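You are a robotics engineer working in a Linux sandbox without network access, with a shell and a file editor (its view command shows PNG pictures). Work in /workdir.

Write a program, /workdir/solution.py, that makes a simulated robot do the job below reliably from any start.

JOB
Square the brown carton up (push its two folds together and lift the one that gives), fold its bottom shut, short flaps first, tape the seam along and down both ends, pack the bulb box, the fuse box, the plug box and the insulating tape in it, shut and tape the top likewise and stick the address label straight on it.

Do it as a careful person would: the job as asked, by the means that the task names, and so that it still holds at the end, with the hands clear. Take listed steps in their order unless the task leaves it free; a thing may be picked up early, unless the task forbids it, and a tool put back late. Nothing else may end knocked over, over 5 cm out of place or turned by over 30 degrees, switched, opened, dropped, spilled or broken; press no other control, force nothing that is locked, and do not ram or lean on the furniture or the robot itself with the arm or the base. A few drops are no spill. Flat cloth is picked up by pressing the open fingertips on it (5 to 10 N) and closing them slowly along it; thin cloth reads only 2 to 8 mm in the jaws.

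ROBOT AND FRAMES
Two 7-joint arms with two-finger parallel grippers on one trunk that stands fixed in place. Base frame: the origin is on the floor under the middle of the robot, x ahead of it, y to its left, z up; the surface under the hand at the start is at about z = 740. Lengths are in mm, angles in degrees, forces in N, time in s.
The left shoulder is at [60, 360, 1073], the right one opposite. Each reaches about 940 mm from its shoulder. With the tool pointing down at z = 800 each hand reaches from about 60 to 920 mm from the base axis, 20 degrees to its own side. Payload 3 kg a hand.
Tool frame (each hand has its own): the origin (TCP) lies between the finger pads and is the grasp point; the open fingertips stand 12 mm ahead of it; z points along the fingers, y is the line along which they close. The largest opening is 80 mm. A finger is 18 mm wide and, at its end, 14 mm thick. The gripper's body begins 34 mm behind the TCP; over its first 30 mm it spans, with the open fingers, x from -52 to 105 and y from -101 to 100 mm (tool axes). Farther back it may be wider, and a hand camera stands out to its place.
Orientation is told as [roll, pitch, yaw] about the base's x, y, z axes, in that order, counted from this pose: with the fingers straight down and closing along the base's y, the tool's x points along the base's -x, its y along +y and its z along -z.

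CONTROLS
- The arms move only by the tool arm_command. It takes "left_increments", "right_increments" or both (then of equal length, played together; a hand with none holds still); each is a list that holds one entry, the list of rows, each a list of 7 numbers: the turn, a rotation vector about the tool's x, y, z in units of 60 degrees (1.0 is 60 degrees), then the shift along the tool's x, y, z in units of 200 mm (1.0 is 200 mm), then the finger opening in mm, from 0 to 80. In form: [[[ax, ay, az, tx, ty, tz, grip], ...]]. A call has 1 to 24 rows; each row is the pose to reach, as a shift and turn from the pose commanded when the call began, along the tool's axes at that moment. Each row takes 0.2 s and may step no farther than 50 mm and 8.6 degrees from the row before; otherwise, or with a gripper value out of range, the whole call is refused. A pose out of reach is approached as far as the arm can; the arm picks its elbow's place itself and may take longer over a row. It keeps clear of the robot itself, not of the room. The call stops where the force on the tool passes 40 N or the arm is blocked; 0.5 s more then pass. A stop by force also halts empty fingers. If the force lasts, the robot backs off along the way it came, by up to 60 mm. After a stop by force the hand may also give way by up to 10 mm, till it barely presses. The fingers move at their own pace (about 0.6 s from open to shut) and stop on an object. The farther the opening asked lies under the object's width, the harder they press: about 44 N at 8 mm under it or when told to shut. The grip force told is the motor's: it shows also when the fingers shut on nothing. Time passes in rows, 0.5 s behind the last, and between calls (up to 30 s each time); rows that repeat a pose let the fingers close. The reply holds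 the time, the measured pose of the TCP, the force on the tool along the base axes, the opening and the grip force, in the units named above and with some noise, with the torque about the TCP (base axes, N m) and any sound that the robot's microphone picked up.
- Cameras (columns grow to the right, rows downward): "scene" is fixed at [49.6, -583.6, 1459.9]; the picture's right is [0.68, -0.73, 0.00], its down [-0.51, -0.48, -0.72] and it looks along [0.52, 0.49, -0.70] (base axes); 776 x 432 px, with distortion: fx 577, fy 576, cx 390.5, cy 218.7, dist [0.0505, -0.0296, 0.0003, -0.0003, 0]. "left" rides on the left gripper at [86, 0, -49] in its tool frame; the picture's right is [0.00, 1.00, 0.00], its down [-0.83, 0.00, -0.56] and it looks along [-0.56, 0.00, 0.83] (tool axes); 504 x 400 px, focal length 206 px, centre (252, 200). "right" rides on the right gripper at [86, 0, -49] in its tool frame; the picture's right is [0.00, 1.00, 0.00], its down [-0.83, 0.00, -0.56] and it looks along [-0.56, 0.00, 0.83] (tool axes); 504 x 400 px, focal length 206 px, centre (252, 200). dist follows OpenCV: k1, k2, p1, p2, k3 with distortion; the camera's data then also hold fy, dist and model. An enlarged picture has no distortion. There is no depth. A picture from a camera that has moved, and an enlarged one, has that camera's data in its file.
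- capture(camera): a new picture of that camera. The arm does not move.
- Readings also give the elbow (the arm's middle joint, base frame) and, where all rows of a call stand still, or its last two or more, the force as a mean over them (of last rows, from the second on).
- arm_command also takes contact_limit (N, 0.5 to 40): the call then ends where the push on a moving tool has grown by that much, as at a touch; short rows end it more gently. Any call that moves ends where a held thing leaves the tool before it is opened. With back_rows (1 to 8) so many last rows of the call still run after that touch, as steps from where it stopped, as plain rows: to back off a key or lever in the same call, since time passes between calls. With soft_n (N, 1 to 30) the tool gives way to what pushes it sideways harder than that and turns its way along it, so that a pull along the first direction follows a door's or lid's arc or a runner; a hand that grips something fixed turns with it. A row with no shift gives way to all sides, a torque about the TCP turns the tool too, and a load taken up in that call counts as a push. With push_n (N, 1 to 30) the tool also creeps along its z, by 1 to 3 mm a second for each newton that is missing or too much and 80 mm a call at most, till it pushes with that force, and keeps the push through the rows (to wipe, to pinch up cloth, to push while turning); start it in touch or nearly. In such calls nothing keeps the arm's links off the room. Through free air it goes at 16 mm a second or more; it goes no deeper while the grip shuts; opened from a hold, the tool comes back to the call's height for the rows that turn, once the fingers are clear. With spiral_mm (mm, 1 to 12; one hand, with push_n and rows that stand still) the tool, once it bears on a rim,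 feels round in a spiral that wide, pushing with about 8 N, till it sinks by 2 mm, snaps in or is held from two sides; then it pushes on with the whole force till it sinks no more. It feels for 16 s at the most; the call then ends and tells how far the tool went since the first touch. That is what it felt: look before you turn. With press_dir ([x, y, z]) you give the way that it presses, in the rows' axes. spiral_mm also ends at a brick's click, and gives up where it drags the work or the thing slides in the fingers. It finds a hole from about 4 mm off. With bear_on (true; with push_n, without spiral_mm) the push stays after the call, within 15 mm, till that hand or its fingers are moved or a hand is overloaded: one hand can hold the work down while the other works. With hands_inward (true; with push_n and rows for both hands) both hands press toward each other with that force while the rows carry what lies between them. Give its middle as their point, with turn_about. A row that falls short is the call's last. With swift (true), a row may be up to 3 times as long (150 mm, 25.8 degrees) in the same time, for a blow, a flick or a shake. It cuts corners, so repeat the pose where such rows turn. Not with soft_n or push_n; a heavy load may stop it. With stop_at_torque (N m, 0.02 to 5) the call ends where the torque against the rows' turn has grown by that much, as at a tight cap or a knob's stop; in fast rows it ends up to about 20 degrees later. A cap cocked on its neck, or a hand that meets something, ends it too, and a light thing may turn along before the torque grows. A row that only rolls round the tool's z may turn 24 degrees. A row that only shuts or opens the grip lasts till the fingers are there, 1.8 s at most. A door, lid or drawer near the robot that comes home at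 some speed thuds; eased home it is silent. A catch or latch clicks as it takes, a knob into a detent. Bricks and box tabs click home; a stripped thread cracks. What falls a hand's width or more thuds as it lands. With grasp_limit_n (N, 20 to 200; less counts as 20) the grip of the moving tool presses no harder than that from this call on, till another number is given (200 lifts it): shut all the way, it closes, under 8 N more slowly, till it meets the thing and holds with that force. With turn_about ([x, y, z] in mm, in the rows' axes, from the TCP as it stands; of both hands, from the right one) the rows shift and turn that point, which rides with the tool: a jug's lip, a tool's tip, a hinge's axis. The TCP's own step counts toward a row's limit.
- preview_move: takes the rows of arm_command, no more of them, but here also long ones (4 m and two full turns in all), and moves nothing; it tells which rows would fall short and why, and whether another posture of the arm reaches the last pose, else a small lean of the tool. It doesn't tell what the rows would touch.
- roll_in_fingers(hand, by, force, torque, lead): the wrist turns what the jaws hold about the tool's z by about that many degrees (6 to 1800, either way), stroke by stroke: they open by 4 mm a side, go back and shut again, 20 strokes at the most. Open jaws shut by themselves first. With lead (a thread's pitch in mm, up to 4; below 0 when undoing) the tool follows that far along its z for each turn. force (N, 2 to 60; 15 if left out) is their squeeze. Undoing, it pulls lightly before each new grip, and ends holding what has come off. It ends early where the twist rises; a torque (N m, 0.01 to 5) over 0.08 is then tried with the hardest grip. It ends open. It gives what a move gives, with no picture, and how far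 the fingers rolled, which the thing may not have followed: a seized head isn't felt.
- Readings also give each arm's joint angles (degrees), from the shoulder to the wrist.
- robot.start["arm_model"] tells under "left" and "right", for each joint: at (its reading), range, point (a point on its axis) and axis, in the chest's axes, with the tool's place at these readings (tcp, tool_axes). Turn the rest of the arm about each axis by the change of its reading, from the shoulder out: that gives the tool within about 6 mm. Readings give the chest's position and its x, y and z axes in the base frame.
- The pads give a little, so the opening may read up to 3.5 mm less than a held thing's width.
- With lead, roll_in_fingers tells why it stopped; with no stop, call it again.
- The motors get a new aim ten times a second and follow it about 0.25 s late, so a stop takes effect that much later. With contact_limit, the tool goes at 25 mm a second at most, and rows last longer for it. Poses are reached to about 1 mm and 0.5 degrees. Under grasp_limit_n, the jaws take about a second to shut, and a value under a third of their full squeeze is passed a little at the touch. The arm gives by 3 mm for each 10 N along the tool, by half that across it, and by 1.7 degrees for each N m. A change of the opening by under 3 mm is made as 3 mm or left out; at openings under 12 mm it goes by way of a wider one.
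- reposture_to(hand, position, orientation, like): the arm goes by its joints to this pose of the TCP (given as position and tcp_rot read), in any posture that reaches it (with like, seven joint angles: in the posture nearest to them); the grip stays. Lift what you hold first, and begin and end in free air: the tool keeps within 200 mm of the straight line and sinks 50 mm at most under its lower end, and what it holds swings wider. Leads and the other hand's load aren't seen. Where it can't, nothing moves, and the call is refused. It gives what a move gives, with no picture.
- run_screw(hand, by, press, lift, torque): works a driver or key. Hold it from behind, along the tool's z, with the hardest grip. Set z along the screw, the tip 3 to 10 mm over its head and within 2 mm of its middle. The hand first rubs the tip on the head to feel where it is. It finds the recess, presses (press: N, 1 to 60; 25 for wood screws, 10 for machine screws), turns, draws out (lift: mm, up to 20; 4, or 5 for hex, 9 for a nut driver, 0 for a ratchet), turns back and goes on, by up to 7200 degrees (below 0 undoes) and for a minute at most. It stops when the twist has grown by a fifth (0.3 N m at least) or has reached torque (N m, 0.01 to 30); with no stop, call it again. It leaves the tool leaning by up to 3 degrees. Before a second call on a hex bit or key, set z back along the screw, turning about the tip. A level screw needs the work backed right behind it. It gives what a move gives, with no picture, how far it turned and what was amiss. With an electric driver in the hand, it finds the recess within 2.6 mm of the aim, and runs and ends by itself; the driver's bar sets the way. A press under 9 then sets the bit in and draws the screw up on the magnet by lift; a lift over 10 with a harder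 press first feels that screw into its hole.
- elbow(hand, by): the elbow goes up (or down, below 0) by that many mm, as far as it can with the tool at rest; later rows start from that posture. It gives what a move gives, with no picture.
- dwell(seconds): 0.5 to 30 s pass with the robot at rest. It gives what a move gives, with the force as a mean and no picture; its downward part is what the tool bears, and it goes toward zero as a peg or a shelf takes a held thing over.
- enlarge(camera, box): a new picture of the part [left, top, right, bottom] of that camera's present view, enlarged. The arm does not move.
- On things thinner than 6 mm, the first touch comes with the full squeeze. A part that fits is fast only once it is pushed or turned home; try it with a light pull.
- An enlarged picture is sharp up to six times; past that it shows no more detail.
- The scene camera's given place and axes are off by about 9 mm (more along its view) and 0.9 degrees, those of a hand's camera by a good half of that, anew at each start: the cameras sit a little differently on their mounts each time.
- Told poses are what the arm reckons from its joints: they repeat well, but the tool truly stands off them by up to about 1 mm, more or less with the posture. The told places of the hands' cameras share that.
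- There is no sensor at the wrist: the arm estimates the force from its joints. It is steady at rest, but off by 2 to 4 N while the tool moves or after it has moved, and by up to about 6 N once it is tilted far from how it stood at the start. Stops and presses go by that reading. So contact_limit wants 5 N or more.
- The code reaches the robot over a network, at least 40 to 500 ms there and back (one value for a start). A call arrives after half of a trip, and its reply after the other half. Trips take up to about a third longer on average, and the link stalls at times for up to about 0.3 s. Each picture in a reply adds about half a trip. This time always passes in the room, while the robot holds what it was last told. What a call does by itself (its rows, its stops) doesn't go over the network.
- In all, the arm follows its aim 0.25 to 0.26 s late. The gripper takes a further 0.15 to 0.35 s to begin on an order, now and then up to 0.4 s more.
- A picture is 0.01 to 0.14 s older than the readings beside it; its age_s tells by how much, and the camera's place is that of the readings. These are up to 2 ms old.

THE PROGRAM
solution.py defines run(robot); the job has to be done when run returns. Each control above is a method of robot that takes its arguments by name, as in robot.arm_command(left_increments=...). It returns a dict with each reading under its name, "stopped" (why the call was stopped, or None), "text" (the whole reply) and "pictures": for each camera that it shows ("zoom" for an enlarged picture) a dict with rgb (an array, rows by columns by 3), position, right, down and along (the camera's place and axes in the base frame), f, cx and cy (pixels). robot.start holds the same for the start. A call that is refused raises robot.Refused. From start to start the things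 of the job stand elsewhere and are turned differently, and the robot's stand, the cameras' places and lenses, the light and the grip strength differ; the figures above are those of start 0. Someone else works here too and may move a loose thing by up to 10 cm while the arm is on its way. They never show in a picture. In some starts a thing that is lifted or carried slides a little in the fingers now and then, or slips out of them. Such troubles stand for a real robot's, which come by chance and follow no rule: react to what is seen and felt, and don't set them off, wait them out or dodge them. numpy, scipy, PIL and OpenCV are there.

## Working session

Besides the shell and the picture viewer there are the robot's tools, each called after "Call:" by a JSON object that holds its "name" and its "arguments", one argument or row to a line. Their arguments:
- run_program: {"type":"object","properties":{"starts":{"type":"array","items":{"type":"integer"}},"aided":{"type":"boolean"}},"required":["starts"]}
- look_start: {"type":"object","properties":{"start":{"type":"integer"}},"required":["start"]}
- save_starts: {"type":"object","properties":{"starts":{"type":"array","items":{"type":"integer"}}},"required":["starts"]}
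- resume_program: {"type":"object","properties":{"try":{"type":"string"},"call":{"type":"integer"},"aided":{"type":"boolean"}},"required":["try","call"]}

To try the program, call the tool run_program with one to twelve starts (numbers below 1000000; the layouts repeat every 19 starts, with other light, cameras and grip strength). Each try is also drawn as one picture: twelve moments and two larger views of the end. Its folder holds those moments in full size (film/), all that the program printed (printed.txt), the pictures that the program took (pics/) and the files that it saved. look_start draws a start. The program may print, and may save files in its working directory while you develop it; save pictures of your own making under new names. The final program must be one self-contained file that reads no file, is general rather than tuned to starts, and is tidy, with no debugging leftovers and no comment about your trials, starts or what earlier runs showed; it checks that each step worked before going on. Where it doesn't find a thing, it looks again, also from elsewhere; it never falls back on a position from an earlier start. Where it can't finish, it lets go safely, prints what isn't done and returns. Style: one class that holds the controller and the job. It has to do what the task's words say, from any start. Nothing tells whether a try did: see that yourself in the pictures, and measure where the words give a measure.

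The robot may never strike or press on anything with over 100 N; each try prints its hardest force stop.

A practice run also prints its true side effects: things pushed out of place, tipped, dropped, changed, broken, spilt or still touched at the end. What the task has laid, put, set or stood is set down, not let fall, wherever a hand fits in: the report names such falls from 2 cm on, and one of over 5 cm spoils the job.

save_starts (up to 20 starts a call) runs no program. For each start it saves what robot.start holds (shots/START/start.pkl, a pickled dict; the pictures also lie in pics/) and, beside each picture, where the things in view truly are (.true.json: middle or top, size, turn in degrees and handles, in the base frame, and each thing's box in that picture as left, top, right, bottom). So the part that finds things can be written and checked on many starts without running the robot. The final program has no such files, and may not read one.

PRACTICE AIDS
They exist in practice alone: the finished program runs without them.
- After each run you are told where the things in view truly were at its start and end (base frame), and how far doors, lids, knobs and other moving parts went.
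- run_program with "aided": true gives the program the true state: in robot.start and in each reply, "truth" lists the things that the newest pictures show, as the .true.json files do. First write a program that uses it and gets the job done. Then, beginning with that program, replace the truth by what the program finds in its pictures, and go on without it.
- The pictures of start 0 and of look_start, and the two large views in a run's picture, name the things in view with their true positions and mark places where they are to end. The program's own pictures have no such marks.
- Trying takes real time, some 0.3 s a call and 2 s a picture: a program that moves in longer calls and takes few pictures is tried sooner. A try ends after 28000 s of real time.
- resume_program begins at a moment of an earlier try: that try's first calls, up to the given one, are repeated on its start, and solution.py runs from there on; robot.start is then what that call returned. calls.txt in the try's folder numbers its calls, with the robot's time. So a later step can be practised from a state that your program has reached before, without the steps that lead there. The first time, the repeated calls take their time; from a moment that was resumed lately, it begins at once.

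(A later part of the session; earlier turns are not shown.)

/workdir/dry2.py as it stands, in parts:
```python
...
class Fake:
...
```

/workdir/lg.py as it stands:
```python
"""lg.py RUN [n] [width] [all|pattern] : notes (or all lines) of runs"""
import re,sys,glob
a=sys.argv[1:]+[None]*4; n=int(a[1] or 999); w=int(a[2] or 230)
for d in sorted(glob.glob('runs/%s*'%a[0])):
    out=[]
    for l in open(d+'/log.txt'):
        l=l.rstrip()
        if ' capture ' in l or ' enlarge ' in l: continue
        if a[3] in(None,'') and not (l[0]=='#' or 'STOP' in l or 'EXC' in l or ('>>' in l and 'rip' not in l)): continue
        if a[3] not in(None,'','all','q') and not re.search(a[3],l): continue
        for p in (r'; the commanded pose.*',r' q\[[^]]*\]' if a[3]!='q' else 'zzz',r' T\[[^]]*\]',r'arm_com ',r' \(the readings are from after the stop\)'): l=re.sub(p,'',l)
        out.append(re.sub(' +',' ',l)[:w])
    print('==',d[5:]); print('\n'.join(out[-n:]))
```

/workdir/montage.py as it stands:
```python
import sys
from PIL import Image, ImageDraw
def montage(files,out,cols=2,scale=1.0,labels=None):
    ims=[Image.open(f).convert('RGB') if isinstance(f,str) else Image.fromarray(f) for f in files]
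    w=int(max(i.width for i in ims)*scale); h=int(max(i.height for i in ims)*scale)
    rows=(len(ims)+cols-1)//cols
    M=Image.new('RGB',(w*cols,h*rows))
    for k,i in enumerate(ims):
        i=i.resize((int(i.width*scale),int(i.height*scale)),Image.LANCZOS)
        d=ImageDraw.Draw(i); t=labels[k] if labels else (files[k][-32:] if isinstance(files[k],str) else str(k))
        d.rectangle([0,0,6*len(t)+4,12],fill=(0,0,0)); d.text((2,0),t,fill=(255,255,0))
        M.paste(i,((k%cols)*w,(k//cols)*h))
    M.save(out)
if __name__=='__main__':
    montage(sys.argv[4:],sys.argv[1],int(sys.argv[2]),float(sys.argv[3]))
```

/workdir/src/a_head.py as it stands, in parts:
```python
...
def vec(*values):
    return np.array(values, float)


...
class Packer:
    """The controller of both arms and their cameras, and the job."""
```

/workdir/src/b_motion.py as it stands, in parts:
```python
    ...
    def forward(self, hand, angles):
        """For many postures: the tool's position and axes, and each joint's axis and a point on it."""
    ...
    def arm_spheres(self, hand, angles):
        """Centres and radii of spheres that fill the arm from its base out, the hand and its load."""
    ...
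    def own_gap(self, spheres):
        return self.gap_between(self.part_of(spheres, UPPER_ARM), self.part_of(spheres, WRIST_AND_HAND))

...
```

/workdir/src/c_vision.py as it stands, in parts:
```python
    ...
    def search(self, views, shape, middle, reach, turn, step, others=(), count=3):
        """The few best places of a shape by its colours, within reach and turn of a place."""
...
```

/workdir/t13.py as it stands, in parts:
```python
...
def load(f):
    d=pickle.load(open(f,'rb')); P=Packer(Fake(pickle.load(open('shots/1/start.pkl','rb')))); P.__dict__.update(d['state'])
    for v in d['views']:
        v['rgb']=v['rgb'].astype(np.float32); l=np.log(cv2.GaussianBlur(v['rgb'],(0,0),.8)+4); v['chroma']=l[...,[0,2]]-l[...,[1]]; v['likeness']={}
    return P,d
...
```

```bash
cd /workdir && ls runs | tail -20; python3 lg.py 072_start5 999 220; python3 lg.py 072_start1 8 300 | head -30; nproc
```

```text
063_start1
063_start15
063_start8
064_start1
064_start15
064_start2
064_start8
065_start1
066_start1
067_start1
068_start1
069_start1
070_start1
071_start1
072_start1
072_start15
072_start2
072_start5
072_start6
072_start8
== 072_start5
# PHASE 0 finding the things
# survey layout 5 desk 351.0
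# PHASE 1 squaring the carton
# station [489 -242.4 20.2] cost 15
# carton lying True [516 -317.6 -69.4] moved [2.7 -9.6 0.4] err [0 0 0] skew 4.2 [-1 3 -2 -0] q0.80 W86/94/86 F-/-0/0/0 z742.0 tilt0
# PHASE 2 standing it up
# station [456 -177.1 20 ] cost 18
# carton inverted True [454.6 -174.7 -70.5] moved [-1.4 2.4 -0.5] err [-0.9 0.3 -0.5] skew 2.9 [0 0 -1 0] q0.81 W87/93/87 F0/-0/0/0 z866.0 tilt90
# PHASE 3 folding the bottom
# carton inverted True [456 -174.2 -70.4] moved [1.4 0.5 0.1] err [-0.5 0.8 -0.4] skew 0.4 [0 87 -0 89] q0.77 W90/90/90 F0/90/0/89 z866.0 tilt90
# station [483 -201.1 40 ] cost 17
# carton inverted True [483.8 -200.4 -139.8] moved [0.8 0.7 0.2] err [-1.2 0.6 0.2] skew 1.3 [0 89 -0 86] q0.83 W89/91/89 F0/90/-0/89 z866.0 tilt90
# carton inverted True [483.3 -200.1 -139.9] moved [-0.5 0.3 -0.1] err [-0.7 -0.1 0.1] skew 1.3 [51 89 52 86] q0.83 W88/92/88 F50/90/52/89 z866.0 tilt90
# PHASE 4 taping the bottom
# near tape gun 1.7950952069286217 [516.4 -522.3 -2.7] err [3.2 1.8 0.3] q0.41
# gun True [23.2 -6.3 16.7] true [23.5 -7.6 17.9] q0.62
# felt 3
204 t416 |r [310 -346 1051] [25 72 -26] F[-2 -1 -8] w22.1 g22 >>heard: snap
# near tape gun 7.166551084116965 [523.5 -521.5 -2.8] err [4.4 1.6 0.2] q0.40
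# carton inverted True [482.8 -198.7 -138.6] moved [-0.5 1.4 1.3] err [-0.7 -0.2 -0.6] skew 2.1 [81 85 89 82] q0.74 W88/92/88 F90/90/90/90 z866.0 tilt90
# PHASE 5 turning it over
# station [516 -225.1 30 ] cost 21
# carton on end False [516 -225.1 210 ] moved [0 0 0] err [1.5 1.4 -90 ] skew 0.0 [0 0 0 0] q0.53 W88/92/- F1/-/1/0 z853.0 tilt87
# carton on end True [512.6 -225 210.2] moved [-3.4 0.1 0.2] err [-1.9 1.5 -89.8] skew -2.4 [2 2 -0 0] q0.67 W88/92/- F1/-/1/0 z853.0 tilt87
# station [601 -225.1 0 ] cost 18
# carton upright True [599 -228.4 -2.1] moved [-2 -3.3 -2.1] err [-1.5 0.6 -0.1] skew -2.2 [0 2 1 1] q0.88 W88/92/- F1/1/1/-0 z792.0 tilt90
# PHASE 6 packing
# carton upright True [600.7 -229 -2.1] moved [1.7 -0.6 0.1] err [-0.3 0.5 -0.1] skew -2.5 [-49 3 -49 -0] q0.82 W88/92/- F-51/1/-51/-0 z792.0 tilt90
# near bulb box 0.7324039885410483 [428 33.6 -113.7] err [-1 -1.4 0.3] q0.43
# near fuse box 0.466419828323837 [453.1 155.1 70.9] err [-1.9 -0.9 -0.1] q0.33
# near plug box 0.6744520610268586 [529.3 182 93.5] err [-1.7 -0 -0.5] q0.30
# near insulating tape 0.553463038593788 [565.3 45.9 2.4] err [-1.7 0.9 -0 ] q0.32
# carton upright True [600.1 -228.7 -2.1] moved [-0.6 0.3 -0.1] err [-0.9 0.8 -0.1] skew -2.4 [-49 3 -49 0] q0.81 W88/92/- F-51/1/-51/-0 z792.0 tilt90
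# carton upright True [599.4 -228.6 -2.3] moved [-0.7 0.1 -0.1] err [-1.6 0.9 -0.3] skew -2.2 [3 2 3 1] q0.85 W88/92/- F3/1/4/-0 z792.0 tilt90
# PHASE 7 folding the top
# station [576 -201.1 0 ] cost 2
# carton upright True [572.1 -199.3 90 ] moved [-3.9 1.8 0 ] err [-0.9 0.7 0 ] skew -2.8 [-0 3 3 -0] q0.77 W88/92/88 F2/1/-0/-0 z792.0 tilt90
# carton upright True [573.1 -198.2 90.4] moved [1 1.1 0.3] err [-0.4 1.3 0.4] skew -2.4 [-0 88 1 86] q0.80 W88/92/88 F1/89/-0/90 z792.0 tilt90
# station [528 -225.1 30 ] cost 14
# carton upright True [526.4 -225.8 30.2] moved [-1.6 -0.7 0.2] err [-0.6 0.2 0.2] skew -2.4 [-0 86 1 89] q0.84 W88/92/88 F1/89/-0/89 z792.0 tilt90
# carton upright True [526.5 -225.9 30 ] moved [0.1 -0.1 -0.1] err [-1.5 0.1 0 ] skew -2.4 [52 86 50 90] q0.86 W88/92/88 F49/89/52/89 z792.0 tilt90
# PHASE 8 taping the top
# near tape gun 0.6508923515236164 [523.1 -521.5 -2 ] err [4 1.6 1 ] q0.38
# gun True [24.1 -6 16.6] true [23.8 -7.9 17.1] q0.80
# felt 4
496 t1010 |r [331 -340 978] [26 72 -35] F[-3 2 -8] w22.1 g22 >>heard: snap
# near tape gun 3.8161709179272907 [526.7 -520.3 -2.5] err [3.3 1.7 -0.5] q0.42
# carton upright True [526.1 -223.2 28.1] moved [-0.4 2.7 -1.9] err [-1.9 0.3 0.1] skew -1.9 [83 85 89 87] q0.69 W88/92/88 F90/90/90/90 z792.0 tilt90
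# PHASE 9 labelling
# carton upright True [525.2 -223.8 28.1] moved [-0.9 -0.5 -0 ] err [-0.8 0.7 0.1] skew -2.3 [93 85 90 81] q0.77 W88/92/88 F90/90/90/90 z792.0 tilt90
# PHASE 10 end
== 072_start1
# near insulating tape 0.612568442244156 [504.9 -36.5 -2.8] err [-0.1 -0.5 0 ] q0.65
# carton upright True [592.3 -231.1 -0.9] moved [0.3 0.3 0 ] err [-0.2 0.4 0.1] skew -1.3 [-50 3 -50 -0] q0.80 W88/92/- F-51/1/-52/-0 z792.0 tilt90
# carton upright True [591.4 -232.7 -0.9] moved [-0.9 -1.6 -0.1] err [-0.6 0.8 0.1] skew -1.2 [4 2 4 0] q0.87 W88/92/- F3/1/4/-0 z792.0 tilt90
# PHASE 7 folding the top
# station [570 -231 10] cost 3
# carton upright True [566.3 -232 -79.7] moved [-3.7 -1 0.3] err [0.3 0.5 0.3] skew -1.7 [4 1 0 0] q0.80 W88/92/88 F0/1/4/-0 z792.0 tilt90
444 t844 STOP stopped in row 9 (left hand): the force on the tool passed its limit at 58 N
# FAIL RuntimeError('a move was stopped: stopped in row 9 (left hand): the force on the tool passed its limit at 58 N
== 072_start15
219 t446 |r [264 -376 1053] [25 71 -26] F[-2 0 -5] w22.1 g27 >>heard: snap
231 t468 {'contact_limit': 12, 'grasp_limit_n': 200} STOP stopped in row 14 (right hand): the force on the tool changed by as much as was asked
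# near tape gun 3.098934438694455 [472.3 -599.9 10.4] err [3.8 4.2 -0.6] q0.52
# carton inverted True [435.5 -233 -137.9] moved [-4 0.2 2.4] err [1 0 0.1] skew 2.0 [81 85 89 83] q0.66 W87/93/87 F90/91/90/90 z866.0 tilt90
# PHASE 5 turning it over
# station [420 -204.6 30 ] cost 26
259 t522 |l [344 -178 919] [-54 -27 31] F[-5 10 2] w80.1 g0 |r [406 -290 908] [54 -31 31] F[6 -9 1] w80.1 g0 >>left hand out of reach, approached as far as the arm can: row 24 (row 24: the arm would meet the robot's body; short by 11.0 mm and 4.0 degrees)
# FAIL RuntimeError('a move was stopped: out of reach') turn_over:1236/perform:405/play:346
2
```

```bash
cd /workdir && python3 lg.py 072_start1 6 420 q | head -20; python3 lg.py 072_start2 6 420 q; python3 lg.py 072_start6 6 420 q;  python3 lg.py 072_start8 8 420 q; cat show.py; cat t13.py | head -40
```

```text
== 072_start1
440 repostu t837 |l [504 -114 1039] [-19 -6 -31] F[0 2 0] w79.9 g0 q[25 15 20 108 17 48 2]
441 repostu t839 |l [532 -45 963] [-30 0 11] F[2 0 -1] w79.9 g0 q[25 14 16 124 41 24 14]
442 repostu t841 |r [600 -419 963] [30 0 11] F[-1 2 0] w79.9 g0 q[-13 14 -2 117 30 66 -42]
443 t842 |l [533 -52 873] [-30 0 10] F[3 2 0] w79.9 g0 q[23 26 20 122 48 15 5] |r [599 -411 874] [30 0 10] F[0 1 1] w79.9 g0 q[-12 22 0 119 34 56 -46]
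444 t844 STOP stopped in row 9 (left hand): the force on the tool passed its limit at 58 N
# FAIL RuntimeError('a move was stopped: stopped in row 9 (left hand): the force on the tool passed its limit at 58 N
== 072_start15
255 repostu t510 |l [398 -143 1012] [-55 55 42] F[3 2 2] w80.1 g0 q[-46 -35 95 137 140 56 26]
256 repostu t512 |r [521 -279 1012] [55 55 42] F[0 0 0] w80.1 g0 q[14 34 -18 88 26 129 -17]
257 t514 |l [403 -149 922] [-55 55 42] F[2 2 2] w80.1 g0 q[-60 -43 112 135 150 64 20] |r [516 -273 923] [55 55 42] F[0 1 0] w80.1 g0 q[14 41 -16 91 26 120 -20]
258 t516 |l [416 -164 921] [-54 55 42] F[-7 10 1] w80.1 g1 q[-63 -45 113 131 149 63 22] |r [503 -260 923] [54 55 42] F[7 -10 -1] w80.1 g0 q[16 39 -16 95 26 117 -19]
259 t522 |l [344 -178 919] [-54 -27 31] F[-5 10 2] w80.1 g0 q[-43 -58 112 118 160 8 -39] |r [406 -290 908] [54 -31 31] F[6 -9 1] w80.1 g0 q[8 2 -20 151 57 73 -101] >>left hand out of reach, approached as far as the arm can: row 24 (row 24: the arm would meet the robot's body; short by 11.0 mm and 4.0 degrees)
# FAIL RuntimeError('a move was stopped: out of reach') turn_over:1236/perform:405/play:346
== 072_start2
# carton upright True [586.8 -157.1 99.8] moved [1.8 5.3 -0.2] err [0.3 -0.1 -0.2] skew -2.2 [5 3 -1 -0] q0.77 W88/92/88 F-0/1/4/0 z792.0 tilt90
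413 repostu t818 |l [554 30 963] [-30 0 10] F[2 0 0] w79.7 g0 q[8 11 24 128 42 27 6]
414 repostu t820 |r [619 -344 963] [30 0 10] F[2 5 2] w80.0 g0 q[-4 14 -2 117 33 62 -36]
415 t822 |l [556 23 874] [-30 0 10] F[0 0 0] w79.7 g0 q[8 24 26 126 47 17 -3] |r [618 -336 874] [30 0 10] F[1 1 2] w80.0 g0 q[-4 23 0 118 37 53 -41]
416 t824 STOP stopped in row 9 (left hand): the force on the tool passed its limit at 54 N
# FAIL RuntimeError('a move was stopped: stopped in row 9 (left hand): the force on the tool passed its limit at 54 N
== 072_start6
251 t562 |l [432 -138 921] [-54 55 40] F[-7 11 0] w80.0 g0 q[-66 -44 112 133 144 69 21] |r [515 -237 923] [54 55 39] F[7 -8 -1] w80.0 g0 q[20 41 -19 92 31 118 -18]
252 t568 |l [366 -194 907] [-54 -31 40] F[-5 11 -2] w80.0 g0 q[-48 -67 116 108 147 -3 -18] |r [448 -294 908] [54 -31 40] F[8 -6 1] w80.0 g0 q[12 11 -24 139 53 81 -102]
253 t570 |l [364 -195 896] [-54 -35 40] F[-4 9 -3] w80.0 g1 q[-49 -70 117 106 150 -6 -23] |r [446 -294 897] [54 -35 40] F[7 -7 0] w80.0 g0 q[11 13 -23 139 55 80 -108]
254 t571 |l [364 -195 886] [-54 -35 40] F[-7 9 -2] w80.0 g0 q[-50 -71 117 105 154 -6 -25] |r [446 -294 888] [54 -35 40] F[8 -7 3] w80.0 g0 q[11 14 -23 139 56 80 -109]
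255 t572 |l [364 -197 885] [-54 -35 40] F[-5 6 -2] w80.0 g0 q[-50 -71 117 105 154 -5 -25] |r [447 -296 887] [54 -35 40] F[5 -4 1] w80.0 g1 q[11 15 -23 138 56 81 -109] >>left hand out of reach, approached as far as the arm can: row 1 (row 1: the arm would meet the robot's body; short by 4.0 mm and 0.0 degrees)
# FAIL RuntimeError('a move was stopped: out of reach') turn_over:1236/perform:405/play:346
== 072_start8
339 t710 |r [549 32 868] [0 25 154] F[2 -2 0] w74.5 g0 q[22 30 22 113 -55 42 -71]
# near insulating tape 1.7555940305767377 [548.5 32.9 3.4] err [-0.5 0.9 -0 ] q0.48
341 t712 |r [548 34 793] [0 25 154] F[1 -2 1] w74.5 g0 q[25 39 18 110 -62 39 -64]
342 t714 {'contact_limit': 9} |r [549 33 758] [0 25 154] F[2 -2 1] w74.5 g0 q[26 43 16 108 -65 37 -61]
343 t716 {'grasp_limit_n': 20} |r [549 33 758] [0 25 154] F[1 -1 1] w52.9 g21 q[26 43 16 108 -65 37 -61]
344 t718 |r [548 33 975] [0 25 154] F[2 -2 -1] w52.9 g0 q[19 18 26 113 -43 50 -82]
345 repostu t719 STOP stopped (right hand): the held thing left the tool
# FAIL RuntimeError('a move was stopped: stopped (right hand): the held thing left the tool
import sys,glob,numpy as np
from PIL import Image
from montage import montage
# usage: show.py pattern cols scale gamma [slice] [run]
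R=sorted(glob.glob('runs/*'))[-1] if len(sys.argv)<7 else glob.glob('runs/%s*'%sys.argv[6])[0]
f=sorted(glob.glob(R+'/'+sys.argv[1]))
if len(sys.argv)>5: f=eval('f[%s]'%sys.argv[5]) if ':' in sys.argv[5] else [f[i] for i in eval('[%s]'%sys.argv[5])]
g=float(sys.argv[4])
montage([(255*(np.array(Image.open(x).convert('RGB'))/255)**g).astype('uint8') for x in f],'v/a.png',int(sys.argv[2]),float(sys.argv[3]),[x.split('/')[-1] for x in f])
from dry2 import *
from montage import montage
np.set_printoptions(precision=1)
def load(f):
    d=pickle.load(open(f,'rb')); P=Packer(Fake(pickle.load(open('shots/1/start.pkl','rb')))); P.__dict__.update(d['state'])
    for v in d['views']:
        v['rgb']=v['rgb'].astype(np.float32); l=np.log(cv2.GaussianBlur(v['rgb'],(0,0),.8)+4); v['chroma']=l[...,[0,2]]-l[...,[1]]; v['likeness']={}
    return P,d
def draw(P,v,solids,others=(),k=1.5):
    im=cv2.resize((255*(v['rgb']/255)**.6).astype('uint8'),None,fx=k,fy=k)
    o,s,n=P.outline(v,solids,others)
    for p in P.project(v,P.on_solids(solids,o,s)): cv2.circle(im,tuple(((p+.5)*k).astype(int)),1,(0,255,255),-1)
    return im
if __name__=='__main__':
    ims=[]
    def shape(seat):
        axes = about(LEFT, seat[2]) @ FINGERS_DOWN
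        S=[solid((-33, 0, 29), (64, 9, 15), colour='red'), solid((90, 24.5, 28), (53, 53, 24), colour='orange', sides=24),solid((194.2,-36.5,28),(12.5,12.5,24),colour='orange',sides=12)]
        return moved(S, vec(seat[0], 0, seat[1]) - 29 * axes[:, 2], axes)
    for f in ('v183','v191'):
        P,d=load(f'runs/066_start1/{f}_gun.pkl'); ims.append(draw(P,d['views'][0],moved(shape((3,0,22.4)),*d['pose'])))
    montage(ims,'v/a.png',2,1,['a','b'])
```

```bash
cd /workdir && ls runs/072_start1 runs/072_start1/film; grep -a '^444' runs/072_start1/log.txt; grep -a '^416' runs/072_start2/log.txt; ls runs/072_start1/pics | tail -5
```

```text
runs/072_start1:
calls.txt
film
film.png
log.txt
pics
printed.txt
solution.py
state0.pkl
state1.pkl
state2.pkl
state3.pkl
state4.pkl
state5.pkl
state6.pkl
state7.pkl
v074_carton.pkl
v094_carton.pkl
v111_carton.pkl
v126_carton.pkl
v140_carton.pkl
v157_carton.pkl
v186_gun.pkl
v241_carton.pkl
v245_tape.pkl
v250_tape.pkl
v272_carton.pkl
v291_carton.pkl
v302_carton.pkl
v409_carton.pkl
v421_carton.pkl
v439_carton.pkl

runs/072_start1/film:
00_0s.png
01_24s.png
02_57s.png
03_99s.png
04_143s.png
05_189s.png
06_258s.png
07_328s.png
08_407s.png
09_559s.png
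10_691s.png
11_845s.png
444 arm_com t844  STOP stopped in row 9 (left hand): the force on the tool passed its limit at 58 N (the readings are from after the stop); the commanded pose is now the measured one |l [546 -74 878] [-27 0 11] F[-1 15 -3] T[-0.22 0.15 0.06] w77.1 g0 q[30 28 12 117 39 17 16] |r [596 -397 879] [26 0 9] F[1 -12 -1] T[-0.04 -0.09 0.02] w77.1 g0 q[-10 20 0 123 32 51 -42] >>stopped in row 9 (left hand): the force on the tool passed its limit at 58 N (the readings are from after the stop); the commanded pose is now the measured one
416 arm_com t824  STOP stopped in row 9 (left hand): the force on the tool passed its limit at 54 N (the readings are from after the stop); the commanded pose is now the measured one |l [567 3 876] [-27 0 11] F[-1 9 1] T[0.17 0.04 0.02] w78.7 g0 q[15 25 20 123 38 18 8] |r [615 -321 878] [26 0 9] F[3 -8 1] T[-0.41 0.07 0.21] w79.0 g0 q[-2 21 0 121 36 49 -37] >>stopped in row 9 (left hand): the force on the tool passed its limit at 54 N (the readings are from after the stop); the commanded pose is now the measured one
467_zoom.png
485_zoom.json
485_zoom.png
486_zoom.json
486_zoom.png
```

View /workdir/runs/072_start1/film/11_845s.png

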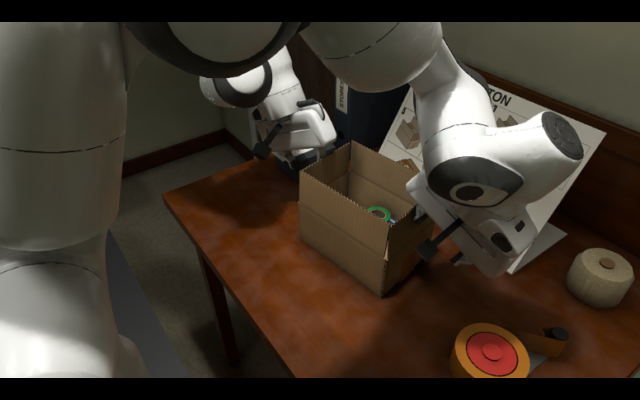

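```bash
cd /workdir && python3 show.py 'pics/*zoom.png' 2 1.3 0.7 -2: 072_start1; python3 lg.py 072_start5 999 330 q | grep -A8 'station \[576' | tail -8; python3 lg.py 072_start5 999 330 q | grep -B14 'upright True \[573.1' | head -12
```

```text
384 repostu t767 |l [560 324 1175] [7 2 -29] F[-1 1 -1] w80.0 g0 q[11 -12 -4 116 -8 75 -20]
385 repostu t768 |l [330 560 1130] [0 0 0] F[-1 0 0] w80.0 g0 q[-17 -43 -16 147 -11 75 -26]
386 repostu t770 |r [567 -327 1053] [1 -1 28] F[-1 0 -2] w79.9 g0 q[0 -6 4 128 2 57 -25]
387 repostu t771 |r [596 -301 978] [0 0 -2] F[-1 -2 -2] w79.9 g0 q[1 5 5 127 -1 48 9]
388 t773 |r [596 -301 898] [0 0 -2] F[0 0 0] w39.9 g0 q[1 14 5 129 -2 37 10]
389 t776 |r [596 -301 898] [0 0 -2] F[0 -1 0] w3.3 g41 q[1 14 5 129 -2 37 10]
390 t781 |r [650 -234 899] [0 0 68] F[-1 2 -1] w3.3 g41 q[-3 23 16 115 -9 43 -50]
391 t783 |r [650 -201 898] [0 0 90] F[-2 0 -1] w3.3 g42 q[-4 25 20 113 -12 44 -67]
396 repostu t792 |l [509 -76 1119] [0 0 -62] F[-2 3 2] w80.0 g0 q[25 12 21 96 -5 72 -15]
397 t794 |l [509 -75 1118] [0 -1 -62] F[0 0 1] w80.0 g0 q[25 12 21 97 -4 71 -15] |r [500 -322 1119] [0 -1 58] F[0 0 -2] w80.0 g0 q[6 -20 -1 133 0 67 -53]
# carton upright True [572.1 -199.3 90 ] moved [-3.9 1.8 0 ] err [-0.9 0.7 0 ] skew -2.8 [-0 3 3 -0] q0.77 W88/92/88 F2/1/-0/-0 z792.0 tilt90
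400 repostu t797 |l [572 -10 962] [-30 0 0] F[-1 1 2] w80.0 g0 q[10 18 23 119 35 34 4]
401 repostu t798 |r [572 -389 963] [30 0 0] F[-2 0 1] w80.0 g0 q[-9 6 -3 128 36 58 -35]
402 t800 |l [571 -17 873] [-30 0 0] F[1 0 3] w80.0 g0 q[11 29 24 118 37 24 -2] |r [572 -381 873] [30 0 0] F[0 0 0] w80.0 g0 q[-9 16 -1 129 42 48 -42]
403 t803 |l [573 -96 844] [-15 0 0] F[-2 3 5] w79.9 g0 q[34 37 7 103 15 31 27] |r [573 -303 844] [15 0 0] F[-1 -2 4] w79.8 g0 q[4 18 0 133 30 31 -22]
404 t805 |l [571 -69 808] [-15 0 0] F[0 -6 2] w80.0 g0 q[32 39 8 106 16 26 24] |r [571 -329 807] [15 0 0] F[0 6 -1] w80.0 g0 q[1 23 1 132 33 28 -28]
405 dwell t821 {'seconds': 15} |l [571 -69 808] [-15 0 0] F[0 -5 2] w80.0 g0 q[32 39 8 106 16 26 24] |r [571 -329 807] [15 0 0] F[0 6 -1] w80.0 g0 q[1 23 1 132 33 28 -28]
406 t823 |l [572 -74 857] [-15 0 0] F[-1 2 0] w80.0 g0 q[32 34 7 107 16 31 26] |r [572 -324 858] [15 0 0] F[-1 1 -2] w80.0 g0 q[3 16 -1 134 29 33 -23]
407 t825 |l [572 -61 970] [-30 0 0] F[-1 -1 1] w80.0 g0 q[19 21 19 113 33 33 10] |r [572 -338 971] [30 0 0] F[-3 0 -2] w80.0 g0 q[-5 4 -1 130 37 55 -30]
408 repostu t826 |l [505 -74 1120] [0 -1 -62] F[0 1 0] w80.0 g0 q[25 11 21 98 -4 71 -15]
```

View /workdir/v/a.png

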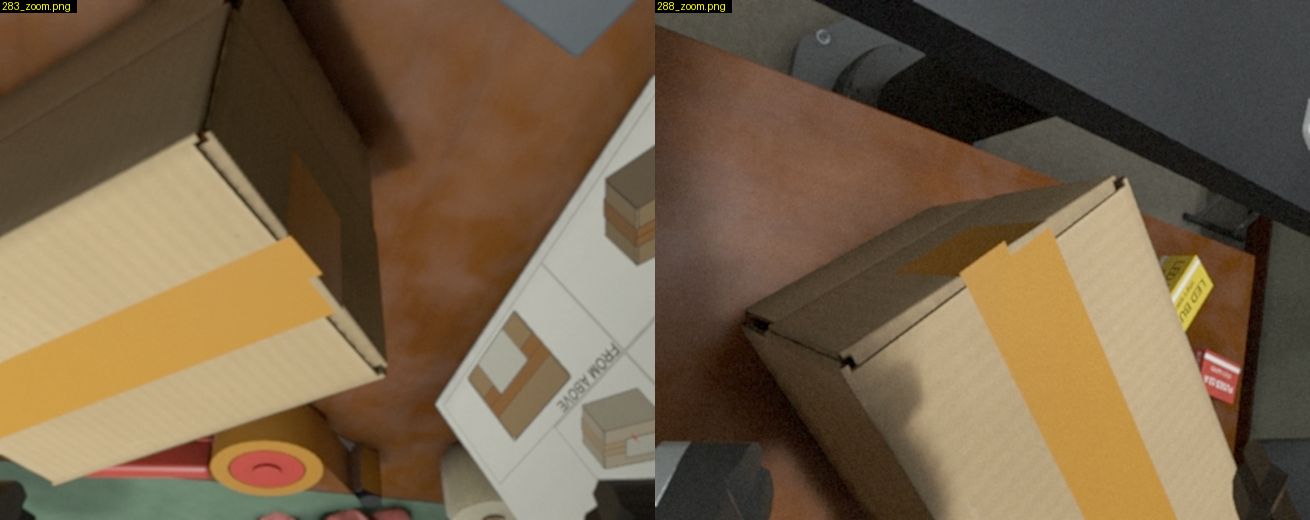

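```bash
cd /workdir && cat t12.py; grep -a -h "robot's body" runs/*/log.txt | cut -c1-420 | tail -12; cat dry2.py
```

```text
from dry2 import *
F=Fake(pickle.load(open('shots/15/start.pkl','rb'))); P=Packer(F)
for l,r in (([-49,-85,113,103,144,10,-8],[-16,17,-2,140,56,73,-110]),([-49,-78,115,106,161,8,-31],[-17,20,-3,136,54,76,-110])):
    a,b=P.arm_spheres('left',vec(*l)),P.arm_spheres('right',vec(*r))
    d=np.linalg.norm(a[0][:,None]-b[0],axis=-1)-a[1][:,None]-b[1]; print('LR',d.min(1)[:19],d.argmin(1)[:19]); print('own',P.own_gap(a),P.own_gap(b)); print(a[0][:18].T)
70 arm_com t122   |l [338 -142 805] [0 4 -90] F[0 0 -2] T[0.0 0.07 -0.04] w11.7 g0 q[36 34 25 118 -26 38 -11] |r [336 -371 780] [0 4 90] F[-1 -1 1] T[0.18 0.07 -0.16] w12.5 g0 q[113 -15 -134 166 -83 15 -29] >>right hand out of reach, approached as far as the arm can: row 1 (row 1: the arm would meet the robot's body; short by 29.0 mm and 0.0 degrees)
243 arm_com t509   |l [376 -217 855] [-55 -35 30] F[2 0 1] T[0.25 -0.07 0.1] w80.1 g0 q[-49 -78 114 106 161 8 -31] |r [453 -373 869] [55 -35 30] F[-2 0 -1] T[0.01 0.06 -0.19] w80.1 g0 q[-19 18 -4 137 52 78 -109] >>left hand out of reach, approached as far as the arm can: row 1 (row 1: the arm would meet the robot's body; short by 20.0 mm and 0.0 degrees)
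262 arm_com t500   |l [379 -185 915] [-55 -35 30] F[-2 1 -1] T[0.06 0.11 -0.03] w79.9 g0 q[-46 -68 111 115 159 10 -38] |r [475 -360 921] [55 -35 30] F[-1 2 0] T[-0.2 -0.04 0.01] w79.9 g0 q[4 13 -26 135 55 84 -104] >>left hand out of reach, approached as far as the arm can: row 2 (row 2: the arm would meet the robot's body; short by 9.0 mm and 0.0 degrees)
259 arm_com t522   |l [344 -178 919] [-54 -27 31] F[-5 10 2] T[0.67 0.25 0.17] w80.1 g0 q[-43 -58 112 118 160 8 -39] |r [406 -290 908] [54 -31 31] F[6 -9 1] T[-0.59 -0.12 -0.43] w80.1 g0 q[8 2 -20 151 57 73 -101] >>left hand out of reach, approached as far as the arm can: row 24 (row 24: the arm would meet the robot's body; short by 11.0 mm and 4.0 degrees)
255 arm_com t572   |l [364 -197 885] [-54 -35 40] F[-5 6 -2] T[0.1 -0.28 0.09] w80.0 g0 q[-50 -71 117 105 154 -5 -25] |r [447 -296 887] [54 -35 40] F[5 -4 1] T[0.06 -0.05 -0.2] w80.0 g1 q[11 15 -23 138 56 81 -109] >>left hand out of reach, approached as far as the arm can: row 1 (row 1: the arm would meet the robot's body; short by 4.0 mm and 0.0 degrees)
"""kinematic dry run of the real program on true layouts: python3 dry2.py 'starts' [v]"""
import sys,time,json,pickle,traceback,os
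os.environ['OMP_NUM_THREADS']=os.environ['OPENBLAS_NUM_THREADS']='1'
exec(''.join(open('src/'+f+'.py').read() for f in('a_head','b_motion','c_vision','c2_find','d_job')))
np.set_printoptions(linewidth=200,suppress=True,precision=0)
X=json.load(open('truth19.json')); VERB='v' in sys.argv
LEAF={3:(897,-205,-90),4:(897,-200,-88),10:(947,-255,-90),13:(985,-205,-88)}
def true_places(s):
    T=X[str(s)]; t=T['brown carton']; c=vec(*t['centre'])+75*heading(t['yaw']); o={'carton':vec(c[0],c[1],t['yaw'])}
    for n in GOODS: o[n]=vec(*T[n]['centre'][:2],T[n]['yaw'])
    t=T['red tape gun']; c=vec(*t['centre'])-55*heading(t['yaw'])-18*heading(t['yaw']+90); o['tape gun']=vec(c[0],c[1],t['yaw'])
    t=T['address label']; o['label']=vec(*t['centre'][:2],t['yaw']+90)
    x,y,a=LEAF[s] if s in LEAF else (*T['carton leaflet']['centre'][:2],T['carton leaflet']['yaw'])
    c=vec(x,y,0)-96*heading(a+90); o['leaflet']=vec(c[0],c[1],a+90)
    return o,T.get('box file',{'centre':[1013]})['centre'][0]-813+267
class Fake:
    class Refused(Exception): pass
    def __init__(s,st): s.start=st; s.r=dict(st,text='',stopped=None); s.n=0; s.t=0; s.bad=[]
    def put(s,h,q,p,R):
        s.r=dict(s.r); s.r.update({h+'_joint angles':list(q),h+'_position':list(p),h+'_tcp_rot':list(roll_pitch_yaw(R@FINGERS_DOWN))})
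    def arm_command(s,**k):
        s.n+=1; P=s.P
        for h in HANDS:
            if h+'_increments' not in k: continue
            rows=k[h+'_increments'][0]; p0,R0,_=P.aim[h]; q=vec(*s.r[h+'_joint angles'])[None]; lo,hi=P.chains[h]['range']; m=99; e=0; pp,RR=p0,R0
            for a in rows:
                a=vec(*a); p=p0+R0@a[3:6]*200; R=R0@Rotation.from_rotvec(np.radians(a[:3]*60)).as_matrix()
                assert np.linalg.norm(p-pp)<50 and angle_between(R,RR)<8.6; pp,RR=p,R
                for _ in range(3): q,off=P.toward(h,q,p[None],R[None])
                m=min(m,np.minimum(q-lo,hi-q).min()); e=max(e,off[0])
            s.put(h,q[0],p,R); s.r[h+'_gripper_width']=max(a[6],s.held.get(h,0)) 
            if m<2 or e>5: s.bad.append((s.n,h,round(m),round(e)))
        s.t+=len(rows)*.2+.8; return s.r
    held={}
    def reposture_to(s,hand,position,orientation,like):
        s.n+=1; s.t+=1.6; s.put(hand,like,position,Rotation.from_euler('xyz',orientation,degrees=True).as_matrix()@FINGERS_DOWN); return s.r
    def dwell(s,seconds): s.n+=1; s.t+=seconds; return s.r
class Dry(Packer):
    def look(s,*a): return None
    def find_things(s,views):
        for n,p in s.true.items(): s.note(n,p)
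        return []
    def calibrate(s,*a): pass
    def desk_edge(s,v): return s.edge
    def find_near(s,*a): return 0
    def measure_carton(s,*a): return True
    def keep(s,*a,**k): pass
    def feel_down(s,h,p,f): s.play([{h:[p[3]]}]); return 3
    def fit(s,v,b,st,*a): return s.seat,np.ones(3)*99,np.ones(3)*99
    def take_gun(s):
        s.robot.held={'right':22}; Packer.take_gun(s); s.robot.held={}
    def station(s,*a,**k):
        t=time.time(); p=Packer.station(s,*a,**k); s.out.append(f"{p}c{s.cost:.0f}"); return p
    def next_transfer(s,n):
        w,i=Packer.next_transfer(s,n); R=w[2][1]; s.out.append(f"{n[:4]}:{w[1][0]}{w[0]:.0f}"+('' if i else f'>{w[4]}')); return w,i
    def take(s,n,h,g):
        s.robot.held={h:s.sizes[n][1]}; r=Packer.take(s,n,h,g); return r
    def set_down(s,*a): Packer.set_down(s,*a); s.robot.held={}
    def dragging(s,a,b): s.out.append(f'drag{b-a}'); return Packer.dragging(s,a,b)
    def rate(s,legs,places,tries=16,from_here=False,but=('carton',)):
        r=Packer.rate(s,legs,places,tries,from_here,but)
        if from_here and r[0][0]>15: s.out.append(f"!{sys._getframe(2).f_code.co_name}/{sys._getframe(3).f_code.co_name}{r[0][0]:.0f}")
        return r
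def dry(s):
    F=Fake(pickle.load(open(f'shots/{s}/start.pkl','rb'))); P=F.P=Dry(F); P.true,P.edge=true_places(s); P.out=[]; t=time.time()
    first=int(os.environ.get('FIRST',0))
    if first: st,F.r=pickle.load(open(f'dry/{s}_{first}.pkl','rb')); P.__dict__.update(st); P.now=F.r
    for i,(name,step) in list(enumerate(P.steps()))[first:int(os.environ.get('LAST',99))+1]:
        pickle.dump(({k:v for k,v in P.__dict__.items() if k not in('robot','out','now')},{k:v for k,v in F.r.items() if k!='pictures'}),open(f'dry/{s}_{i}.pkl','wb'))
        t1=time.time(); P.out.append('|'+name[:3]+name.split()[-1][:1])
        try: step()
        except RuntimeError as e:
            P.out.append('FAIL '+str(e)+' @'+'/'.join(f.name for f in traceback.extract_tb(e.__traceback__)[1:])); break
        if VERB: P.out.append('(%.0fs)'%(time.time()-t1))
    print(s,' '.join(P.out).replace('. ',' ').replace('.]',']').replace('  ',' ').replace('  ',' '),f'calls {F.n} t{F.t:.0f} cpu{time.time()-t:.0f}',F.bad[:5],flush=True); return P
if __name__=='__main__':
    for s in eval(sys.argv[1]): dry(s)
```

```bash
cd /workdir && cat > t12.py <<'E'
from dry2 import *
for st,l,r in ((15,[-49,-78,114,106,161,8,-31],[-19,18,-4,137,52,78,-109]),(15,[-46,-68,111,115,159,10,-38],[4,13,-26,135,55,84,-104]),(15,[-43,-58,112,118,160,8,-39],[8,2,-20,151,57,73,-101]),(6,[-50,-71,117,105,154,-5,-25],[11,15,-23,138,56,81,-109]),(6,[-48,-67,116,108,147,-3,-18],[12,11,-24,139,53,81,-102])):
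    F=Fake(pickle.load(open(f'shots/{st}/start.pkl','rb'))); P=Packer(F)
    a,b=P.arm_spheres('left',vec(*l)),P.arm_spheres('right',vec(*r))
    d=np.linalg.norm(a[0][:,None]-b[0],axis=-1)-a[1][:,None]-b[1]; print('LR',d.min(1)[6:18],d.argmin(1)[6:18],'own',P.own_gap(a),P.own_gap(b)); print(a[0][[2,3,6,7,8,9,10,11,17]].T)
print(b[0][:6].T)
E
python3 t12.py 2>&1 | grep -v -i gimbal
```

```text
LR [284. 262. 157.  78.  62. 132. 175. 158. 197. 171. 145. 134.] [ 3  3  3  3  3  3 36  0  0  3  3  3] own 295.00352628559506 248.00872433709293
[[ 117.    2. -112.  -69.    2.   95.  175.  115.  210.]
 [ 310.  410.   78.   66.  -12.  -96. -168. -102.  -86.]
 [1073. 1073. 1061. 1151. 1049.  993.  944.  903.  972.]]
LR [282. 283. 167.  89.  69. 117. 206. 187. 221. 189. 168. 161.] [ 3  3  3  3  3  3 36  0  1  3  3  3] own 253.1124046982132 274.8211298504486
[[ 114.    5. -121.  -71.    1.   99.  182.  114.  214.]
 [ 307.  413.   87.   88.    8.  -71. -139.  -81.  -53.]
 [1073. 1073. 1121. 1207. 1108. 1052. 1004.  962. 1023.]]
LR [309. 320. 192.  96.  50.  98. 128. 148. 158. 151. 151. 152.] [ 3  3  3  3  3  3 36 36 36 38  3  3] own 236.6513523486073 203.43531431148352
[[ 112.    8. -127.  -65.   -8.   80.  155.   82.  187.]
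 [ 304.  415.  107.  113.   24.  -62. -135.  -80.  -47.]
 [1073. 1073. 1175. 1254. 1152. 1090. 1037. 1000. 1045.]]
LR [264. 255. 142.  64.  52. 113. 132. 155. 164. 158. 140. 120.] [ 3  3  3  3  3  3 36 36 36 38  3  3] own 294.97573034200536 252.22192481169952
[[ 118.    2. -110.  -57.    1.   86.  159.  101.  182.]
 [ 311.  409.   78.   71.  -14. -104. -180. -108.  -96.]
 [1073. 1073. 1099. 1183. 1080. 1018.  966.  929. 1002.]]
LR [275. 273. 153.  65.  40. 107. 131. 150. 165. 157. 131. 116.] [ 3  3  3  3  3  3 36  1 36 38  3  3] own 286.18168537187347 255.48005305198097
[[ 116.    3. -117.  -61.   -5.   80.  152.   97.  181.]
 [ 309.  411.   85.   82.   -6.  -96. -173.  -97.  -93.]
 [1073. 1073. 1122. 1205. 1103. 1042.  990.  954. 1030.]]
[[  60.   60.   76.   44.   90.  119.]
 [-360. -360. -434. -285. -353. -347.]
 [ 833.  953. 1073. 1073. 1228. 1383.]]
```

View /workdir/runs/072_start6/film.png

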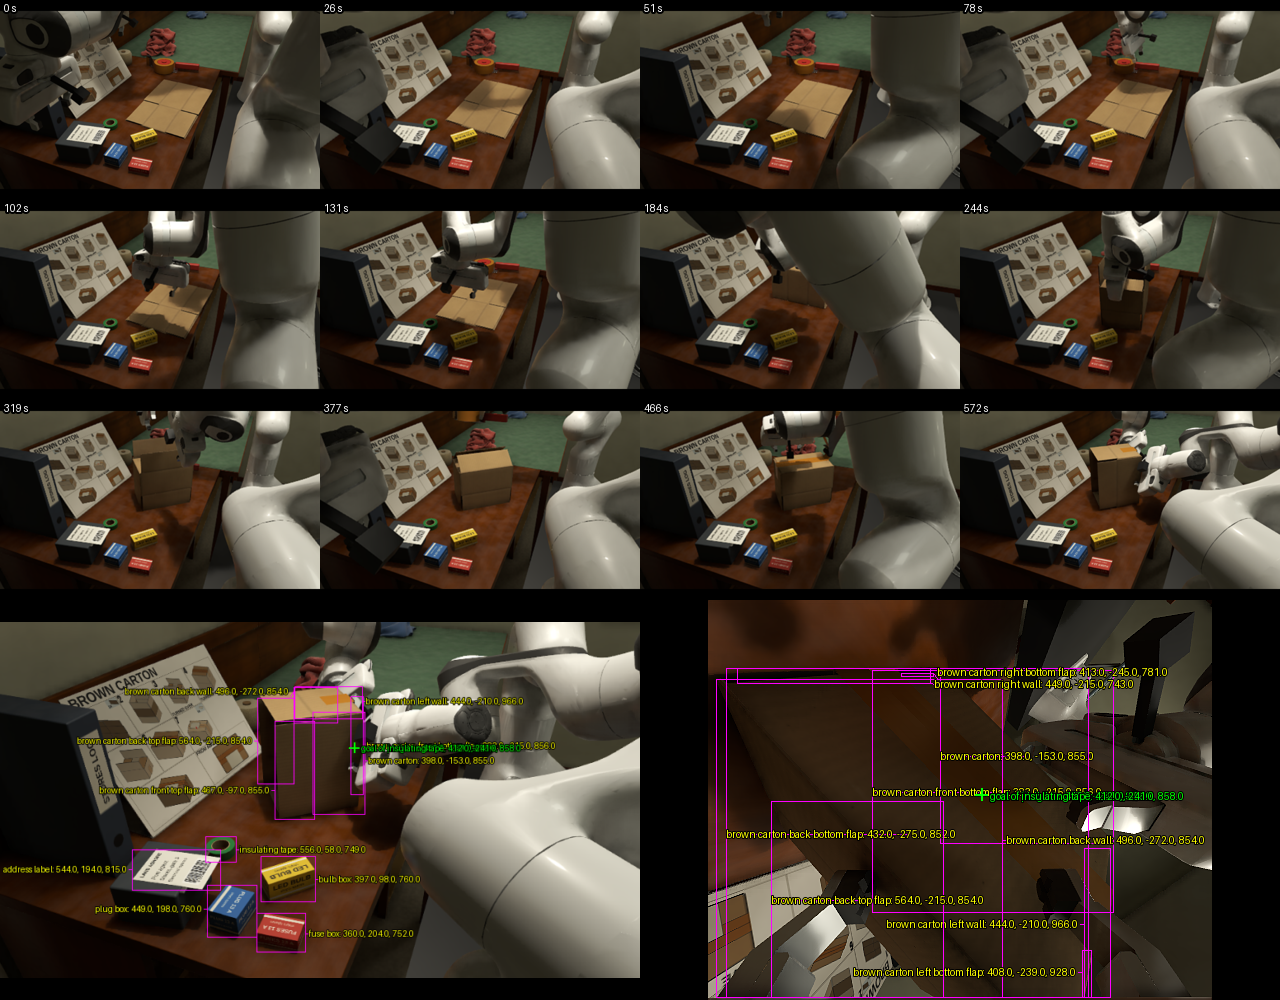

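```bash
cd /workdir && cat > t15.py <<'E'
from dry2 import *
import re,glob
F=Fake(pickle.load(open(f'shots/15/start.pkl','rb'))); P=Packer(F)
out=[]
for f in sorted(glob.glob('runs/0[4-7]*/log.txt')):
    for l in open(f,errors='ignore'):
        m=re.search(r'\|l .*?q\[([^]]*)\]',l)
        if not m: continue
        try: q=vec(*map(float,m.group(1).replace(',',' ').split()))
        except: continue
        if len(q)!=7: continue
        tcp,tool,axes,j=P.forward('left',q[None]); e,w=j[0,3],j[0,5]
        pts=np.linspace(e,w,40); d=np.hypot(pts[:,0],pts[:,1]); i=d.argmin()
        if d[i]<110: out.append((f[5:-8],l.split()[0],q,int(d[i]),pts[i],w,'BODY' if "body" in l else ''))
for o in out: print(*o)
E
python3 t15.py 2>&1 | grep -v -i gimbal | sed 's/\. / /g; s/\.\]/]/g; s/  */ /g' | cut -c1-130 | tail -60
```

```text
043_start15 9 [112 44 -54 118 163 30 -81] 94 [ 59 74 1237] [ 278 -94 1035] 
044_start15 6 [110 42 -54 115 152 29 -75] 104 [ 64 83 1253] [ 292 -104 1060] 
044_start15 8 [112 46 -53 116 159 32 -78] 86 [ 55 67 1227] [ 271 -107 1026] 
044_start15 10 [111 49 -51 116 162 33 -79] 78 [ 47 63 1216] [ 268 -104 998] 
044_start15 12 [112 47 -52 120 163 37 -81] 84 [ 46 71 1226] [ 268 -85 1001] 
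064_start15 219 [-51 -78 109 108 140 16 -10] 6 [ 6 3 1075] [ 218 -156 980] 
064_start15 220 [-50 -82 110 106 142 13 -10] 4 [ -3 2 1051] [ 203 -163 953] 
064_start15 221 [-51 -83 110 106 143 13 -10] 3 [ 3 1 1045] [ 213 -159 947] 
064_start15 222 [-47 -84 109 110 146 15 -12] 1 [ -0 1 1035] [ 197 -147 948] 
064_start15 239 [-49 -75 109 110 136 15 -8] 4 [ 3 3 1087] [ 204 -154 993] 
064_start15 240 [-49 -79 109 108 138 13 -9] 0 [ 1 -0 1066] [ 201 -160 974] 
064_start15 241 [-49 -85 113 103 144 10 -8] 9 [ -9 -4 1021] [ 177 -172 915] 
064_start15 242 [-49 -78 115 106 161 8 -31] 8 [ -4 -8 1049] [ 171 -167 937] 
064_start15 243 [-49 -78 114 106 161 8 -31] 8 [ -2 -8 1052] [ 175 -168 944] BODY
072_start1 143 [-24 -49 85 138 92 29 39] 87 [ 51 70 1212] [ 184 -22 1156] 
072_start1 146 [-35 -53 101 135 114 28 24] 62 [ 35 51 1164] [ 186 -46 1072] 
072_start1 147 [-50 -61 110 121 117 29 25] 39 [ 17 35 1153] [ 232 -99 1029] 
072_start1 148 [-50 -61 110 121 117 29 25] 39 [ 17 35 1153] [ 232 -99 1029] 
072_start1 149 [-36 -50 92 128 92 31 40] 72 [ 45 57 1222] [ 218 -63 1154] 
072_start1 258 [-48 -79 108 112 143 18 -11] 7 [ 0 7 1068] [ 210 -141 978] 
072_start1 259 [-48 -83 108 111 144 16 -12] 6 [ 0 6 1047] [ 211 -141 960] 
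072_start1 260 [-48 -84 109 110 146 16 -12] 5 [ 6 -0 1035] [ 206 -144 948] 
072_start1 261 [-47 -80 110 113 153 16 -21] 5 [ 1 6 1053] [ 200 -135 957] 
072_start1 262 [-46 -68 111 115 159 10 -38] 7 [ 4 6 1107] [ 182 -139 1004] BODY
072_start15 144 [-22 -48 84 138 92 28 39] 86 [ 54 68 1215] [ 176 -23 1162] 
072_start15 147 [-34 -52 101 135 114 27 24] 60 [ 31 52 1167] [ 179 -48 1074] 
072_start15 148 [-49 -60 110 122 117 29 25] 39 [ 21 34 1152] [ 226 -96 1030] 
072_start15 149 [-49 -60 110 122 117 29 25] 39 [ 21 34 1152] [ 226 -96 1030] 
072_start15 150 [-35 -49 92 128 90 30 40] 72 [ 42 59 1225] [ 212 -65 1156] 
072_start15 258 [-63 -45 113 131 149 63 22] 105 [ 39 98 1256] [ 316 -3 1045] 
072_start15 259 [-43 -58 112 118 160 8 -39] 11 [ 7 9 1142] [ 155 -135 1037] BODY
072_start2 133 [-24 -43 84 139 92 26 34] 106 [ 61 87 1229] [ 198 -10 1160] 
072_start2 136 [-38 -48 102 136 116 25 17] 78 [ 41 67 1186] [ 204 -34 1075] 
072_start2 137 [-53 -57 111 122 119 28 19] 52 [ 29 44 1173] [ 252 -87 1037] 
072_start2 138 [-53 -57 111 122 118 28 19] 52 [ 29 44 1173] [ 252 -87 1037] 
072_start2 139 [-37 -44 93 129 90 27 36] 90 [ 54 73 1240] [ 230 -53 1157] 
072_start5 103 [-55 -48 101 127 76 52 21] 98 [ 36 91 1248] [ 316 -25 1112] 
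072_start5 104 [-55 -48 105 132 81 49 16] 97 [ 31 92 1238] [ 301 -8 1072] 
072_start5 105 [-55 -48 105 132 81 49 16] 97 [ 31 92 1238] [ 301 -8 1072] 
072_start5 106 [-51 -47 97 131 74 53 20] 105 [ 34 100 1252] [ 308 -6 1121] 
072_start5 132 [-40 -49 101 136 116 28 15] 83 [ 37 74 1195] [ 222 -27 1078] 
072_start5 133 [-55 -58 110 122 119 30 18] 56 [ 25 51 1180] [ 272 -77 1039] 
072_start5 134 [-55 -58 110 122 119 30 18] 56 [ 25 51 1180] [ 272 -77 1039] 
072_start5 135 [-40 -45 92 128 92 30 33] 96 [ 53 81 1248] [ 253 -46 1165] 
072_start5 244 [-50 -82 107 112 143 21 -9] 12 [ 6 11 1059] [ 233 -132 972] 
072_start5 245 [-50 -85 107 111 144 19 -10] 11 [ 6 10 1043] [ 233 -133 958] 
072_start5 246 [-50 -86 108 110 145 19 -10] 10 [ 4 9 1035] [ 229 -136 946] 
072_start5 247 [-47 -85 108 114 150 20 -15] 10 [ 6 9 1033] [ 216 -123 950] 
072_start6 140 [-22 -49 82 141 94 31 35] 99 [ 52 84 1216] [ 188 -3 1159] 
072_start6 143 [-34 -52 99 138 116 29 20] 73 [ 39 63 1169] [ 193 -28 1076] 
072_start6 144 [-49 -60 108 124 120 31 22] 46 [ 26 39 1156] [ 239 -82 1038] 
072_start6 145 [-49 -60 108 124 120 31 22] 46 [ 26 39 1156] [ 239 -82 1038] 
072_start6 146 [-34 -50 90 131 93 32 37] 79 [ 42 67 1223] [ 218 -48 1154] 
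072_start6 252 [-48 -67 116 108 147 -3 -18] 9 [ -9 -2 1105] [ 152 -174 990] 
072_start6 253 [-49 -70 117 106 150 -6 -23] 10 [ -8 -8 1087] [ 152 -178 970] 
072_start6 254 [-50 -71 117 105 154 -6 -25] 9 [ -9 -4 1087] [ 159 -180 966] 
072_start6 255 [-50 -71 117 105 154 -5 -25] 9 [ -9 -4 1087] [ 159 -180 966] BODY
072_start8 143 [-40 -45 100 138 117 27 10] 97 [ 47 86 1209] [ 229 -13 1085] 
072_start8 144 [-55 -54 111 125 121 30 12] 66 [ 29 60 1195] [ 270 -63 1040] 
072_start8 145 [-55 -54 111 125 120 30 12] 66 [ 29 60 1195] [ 270 -63 1040] 
```

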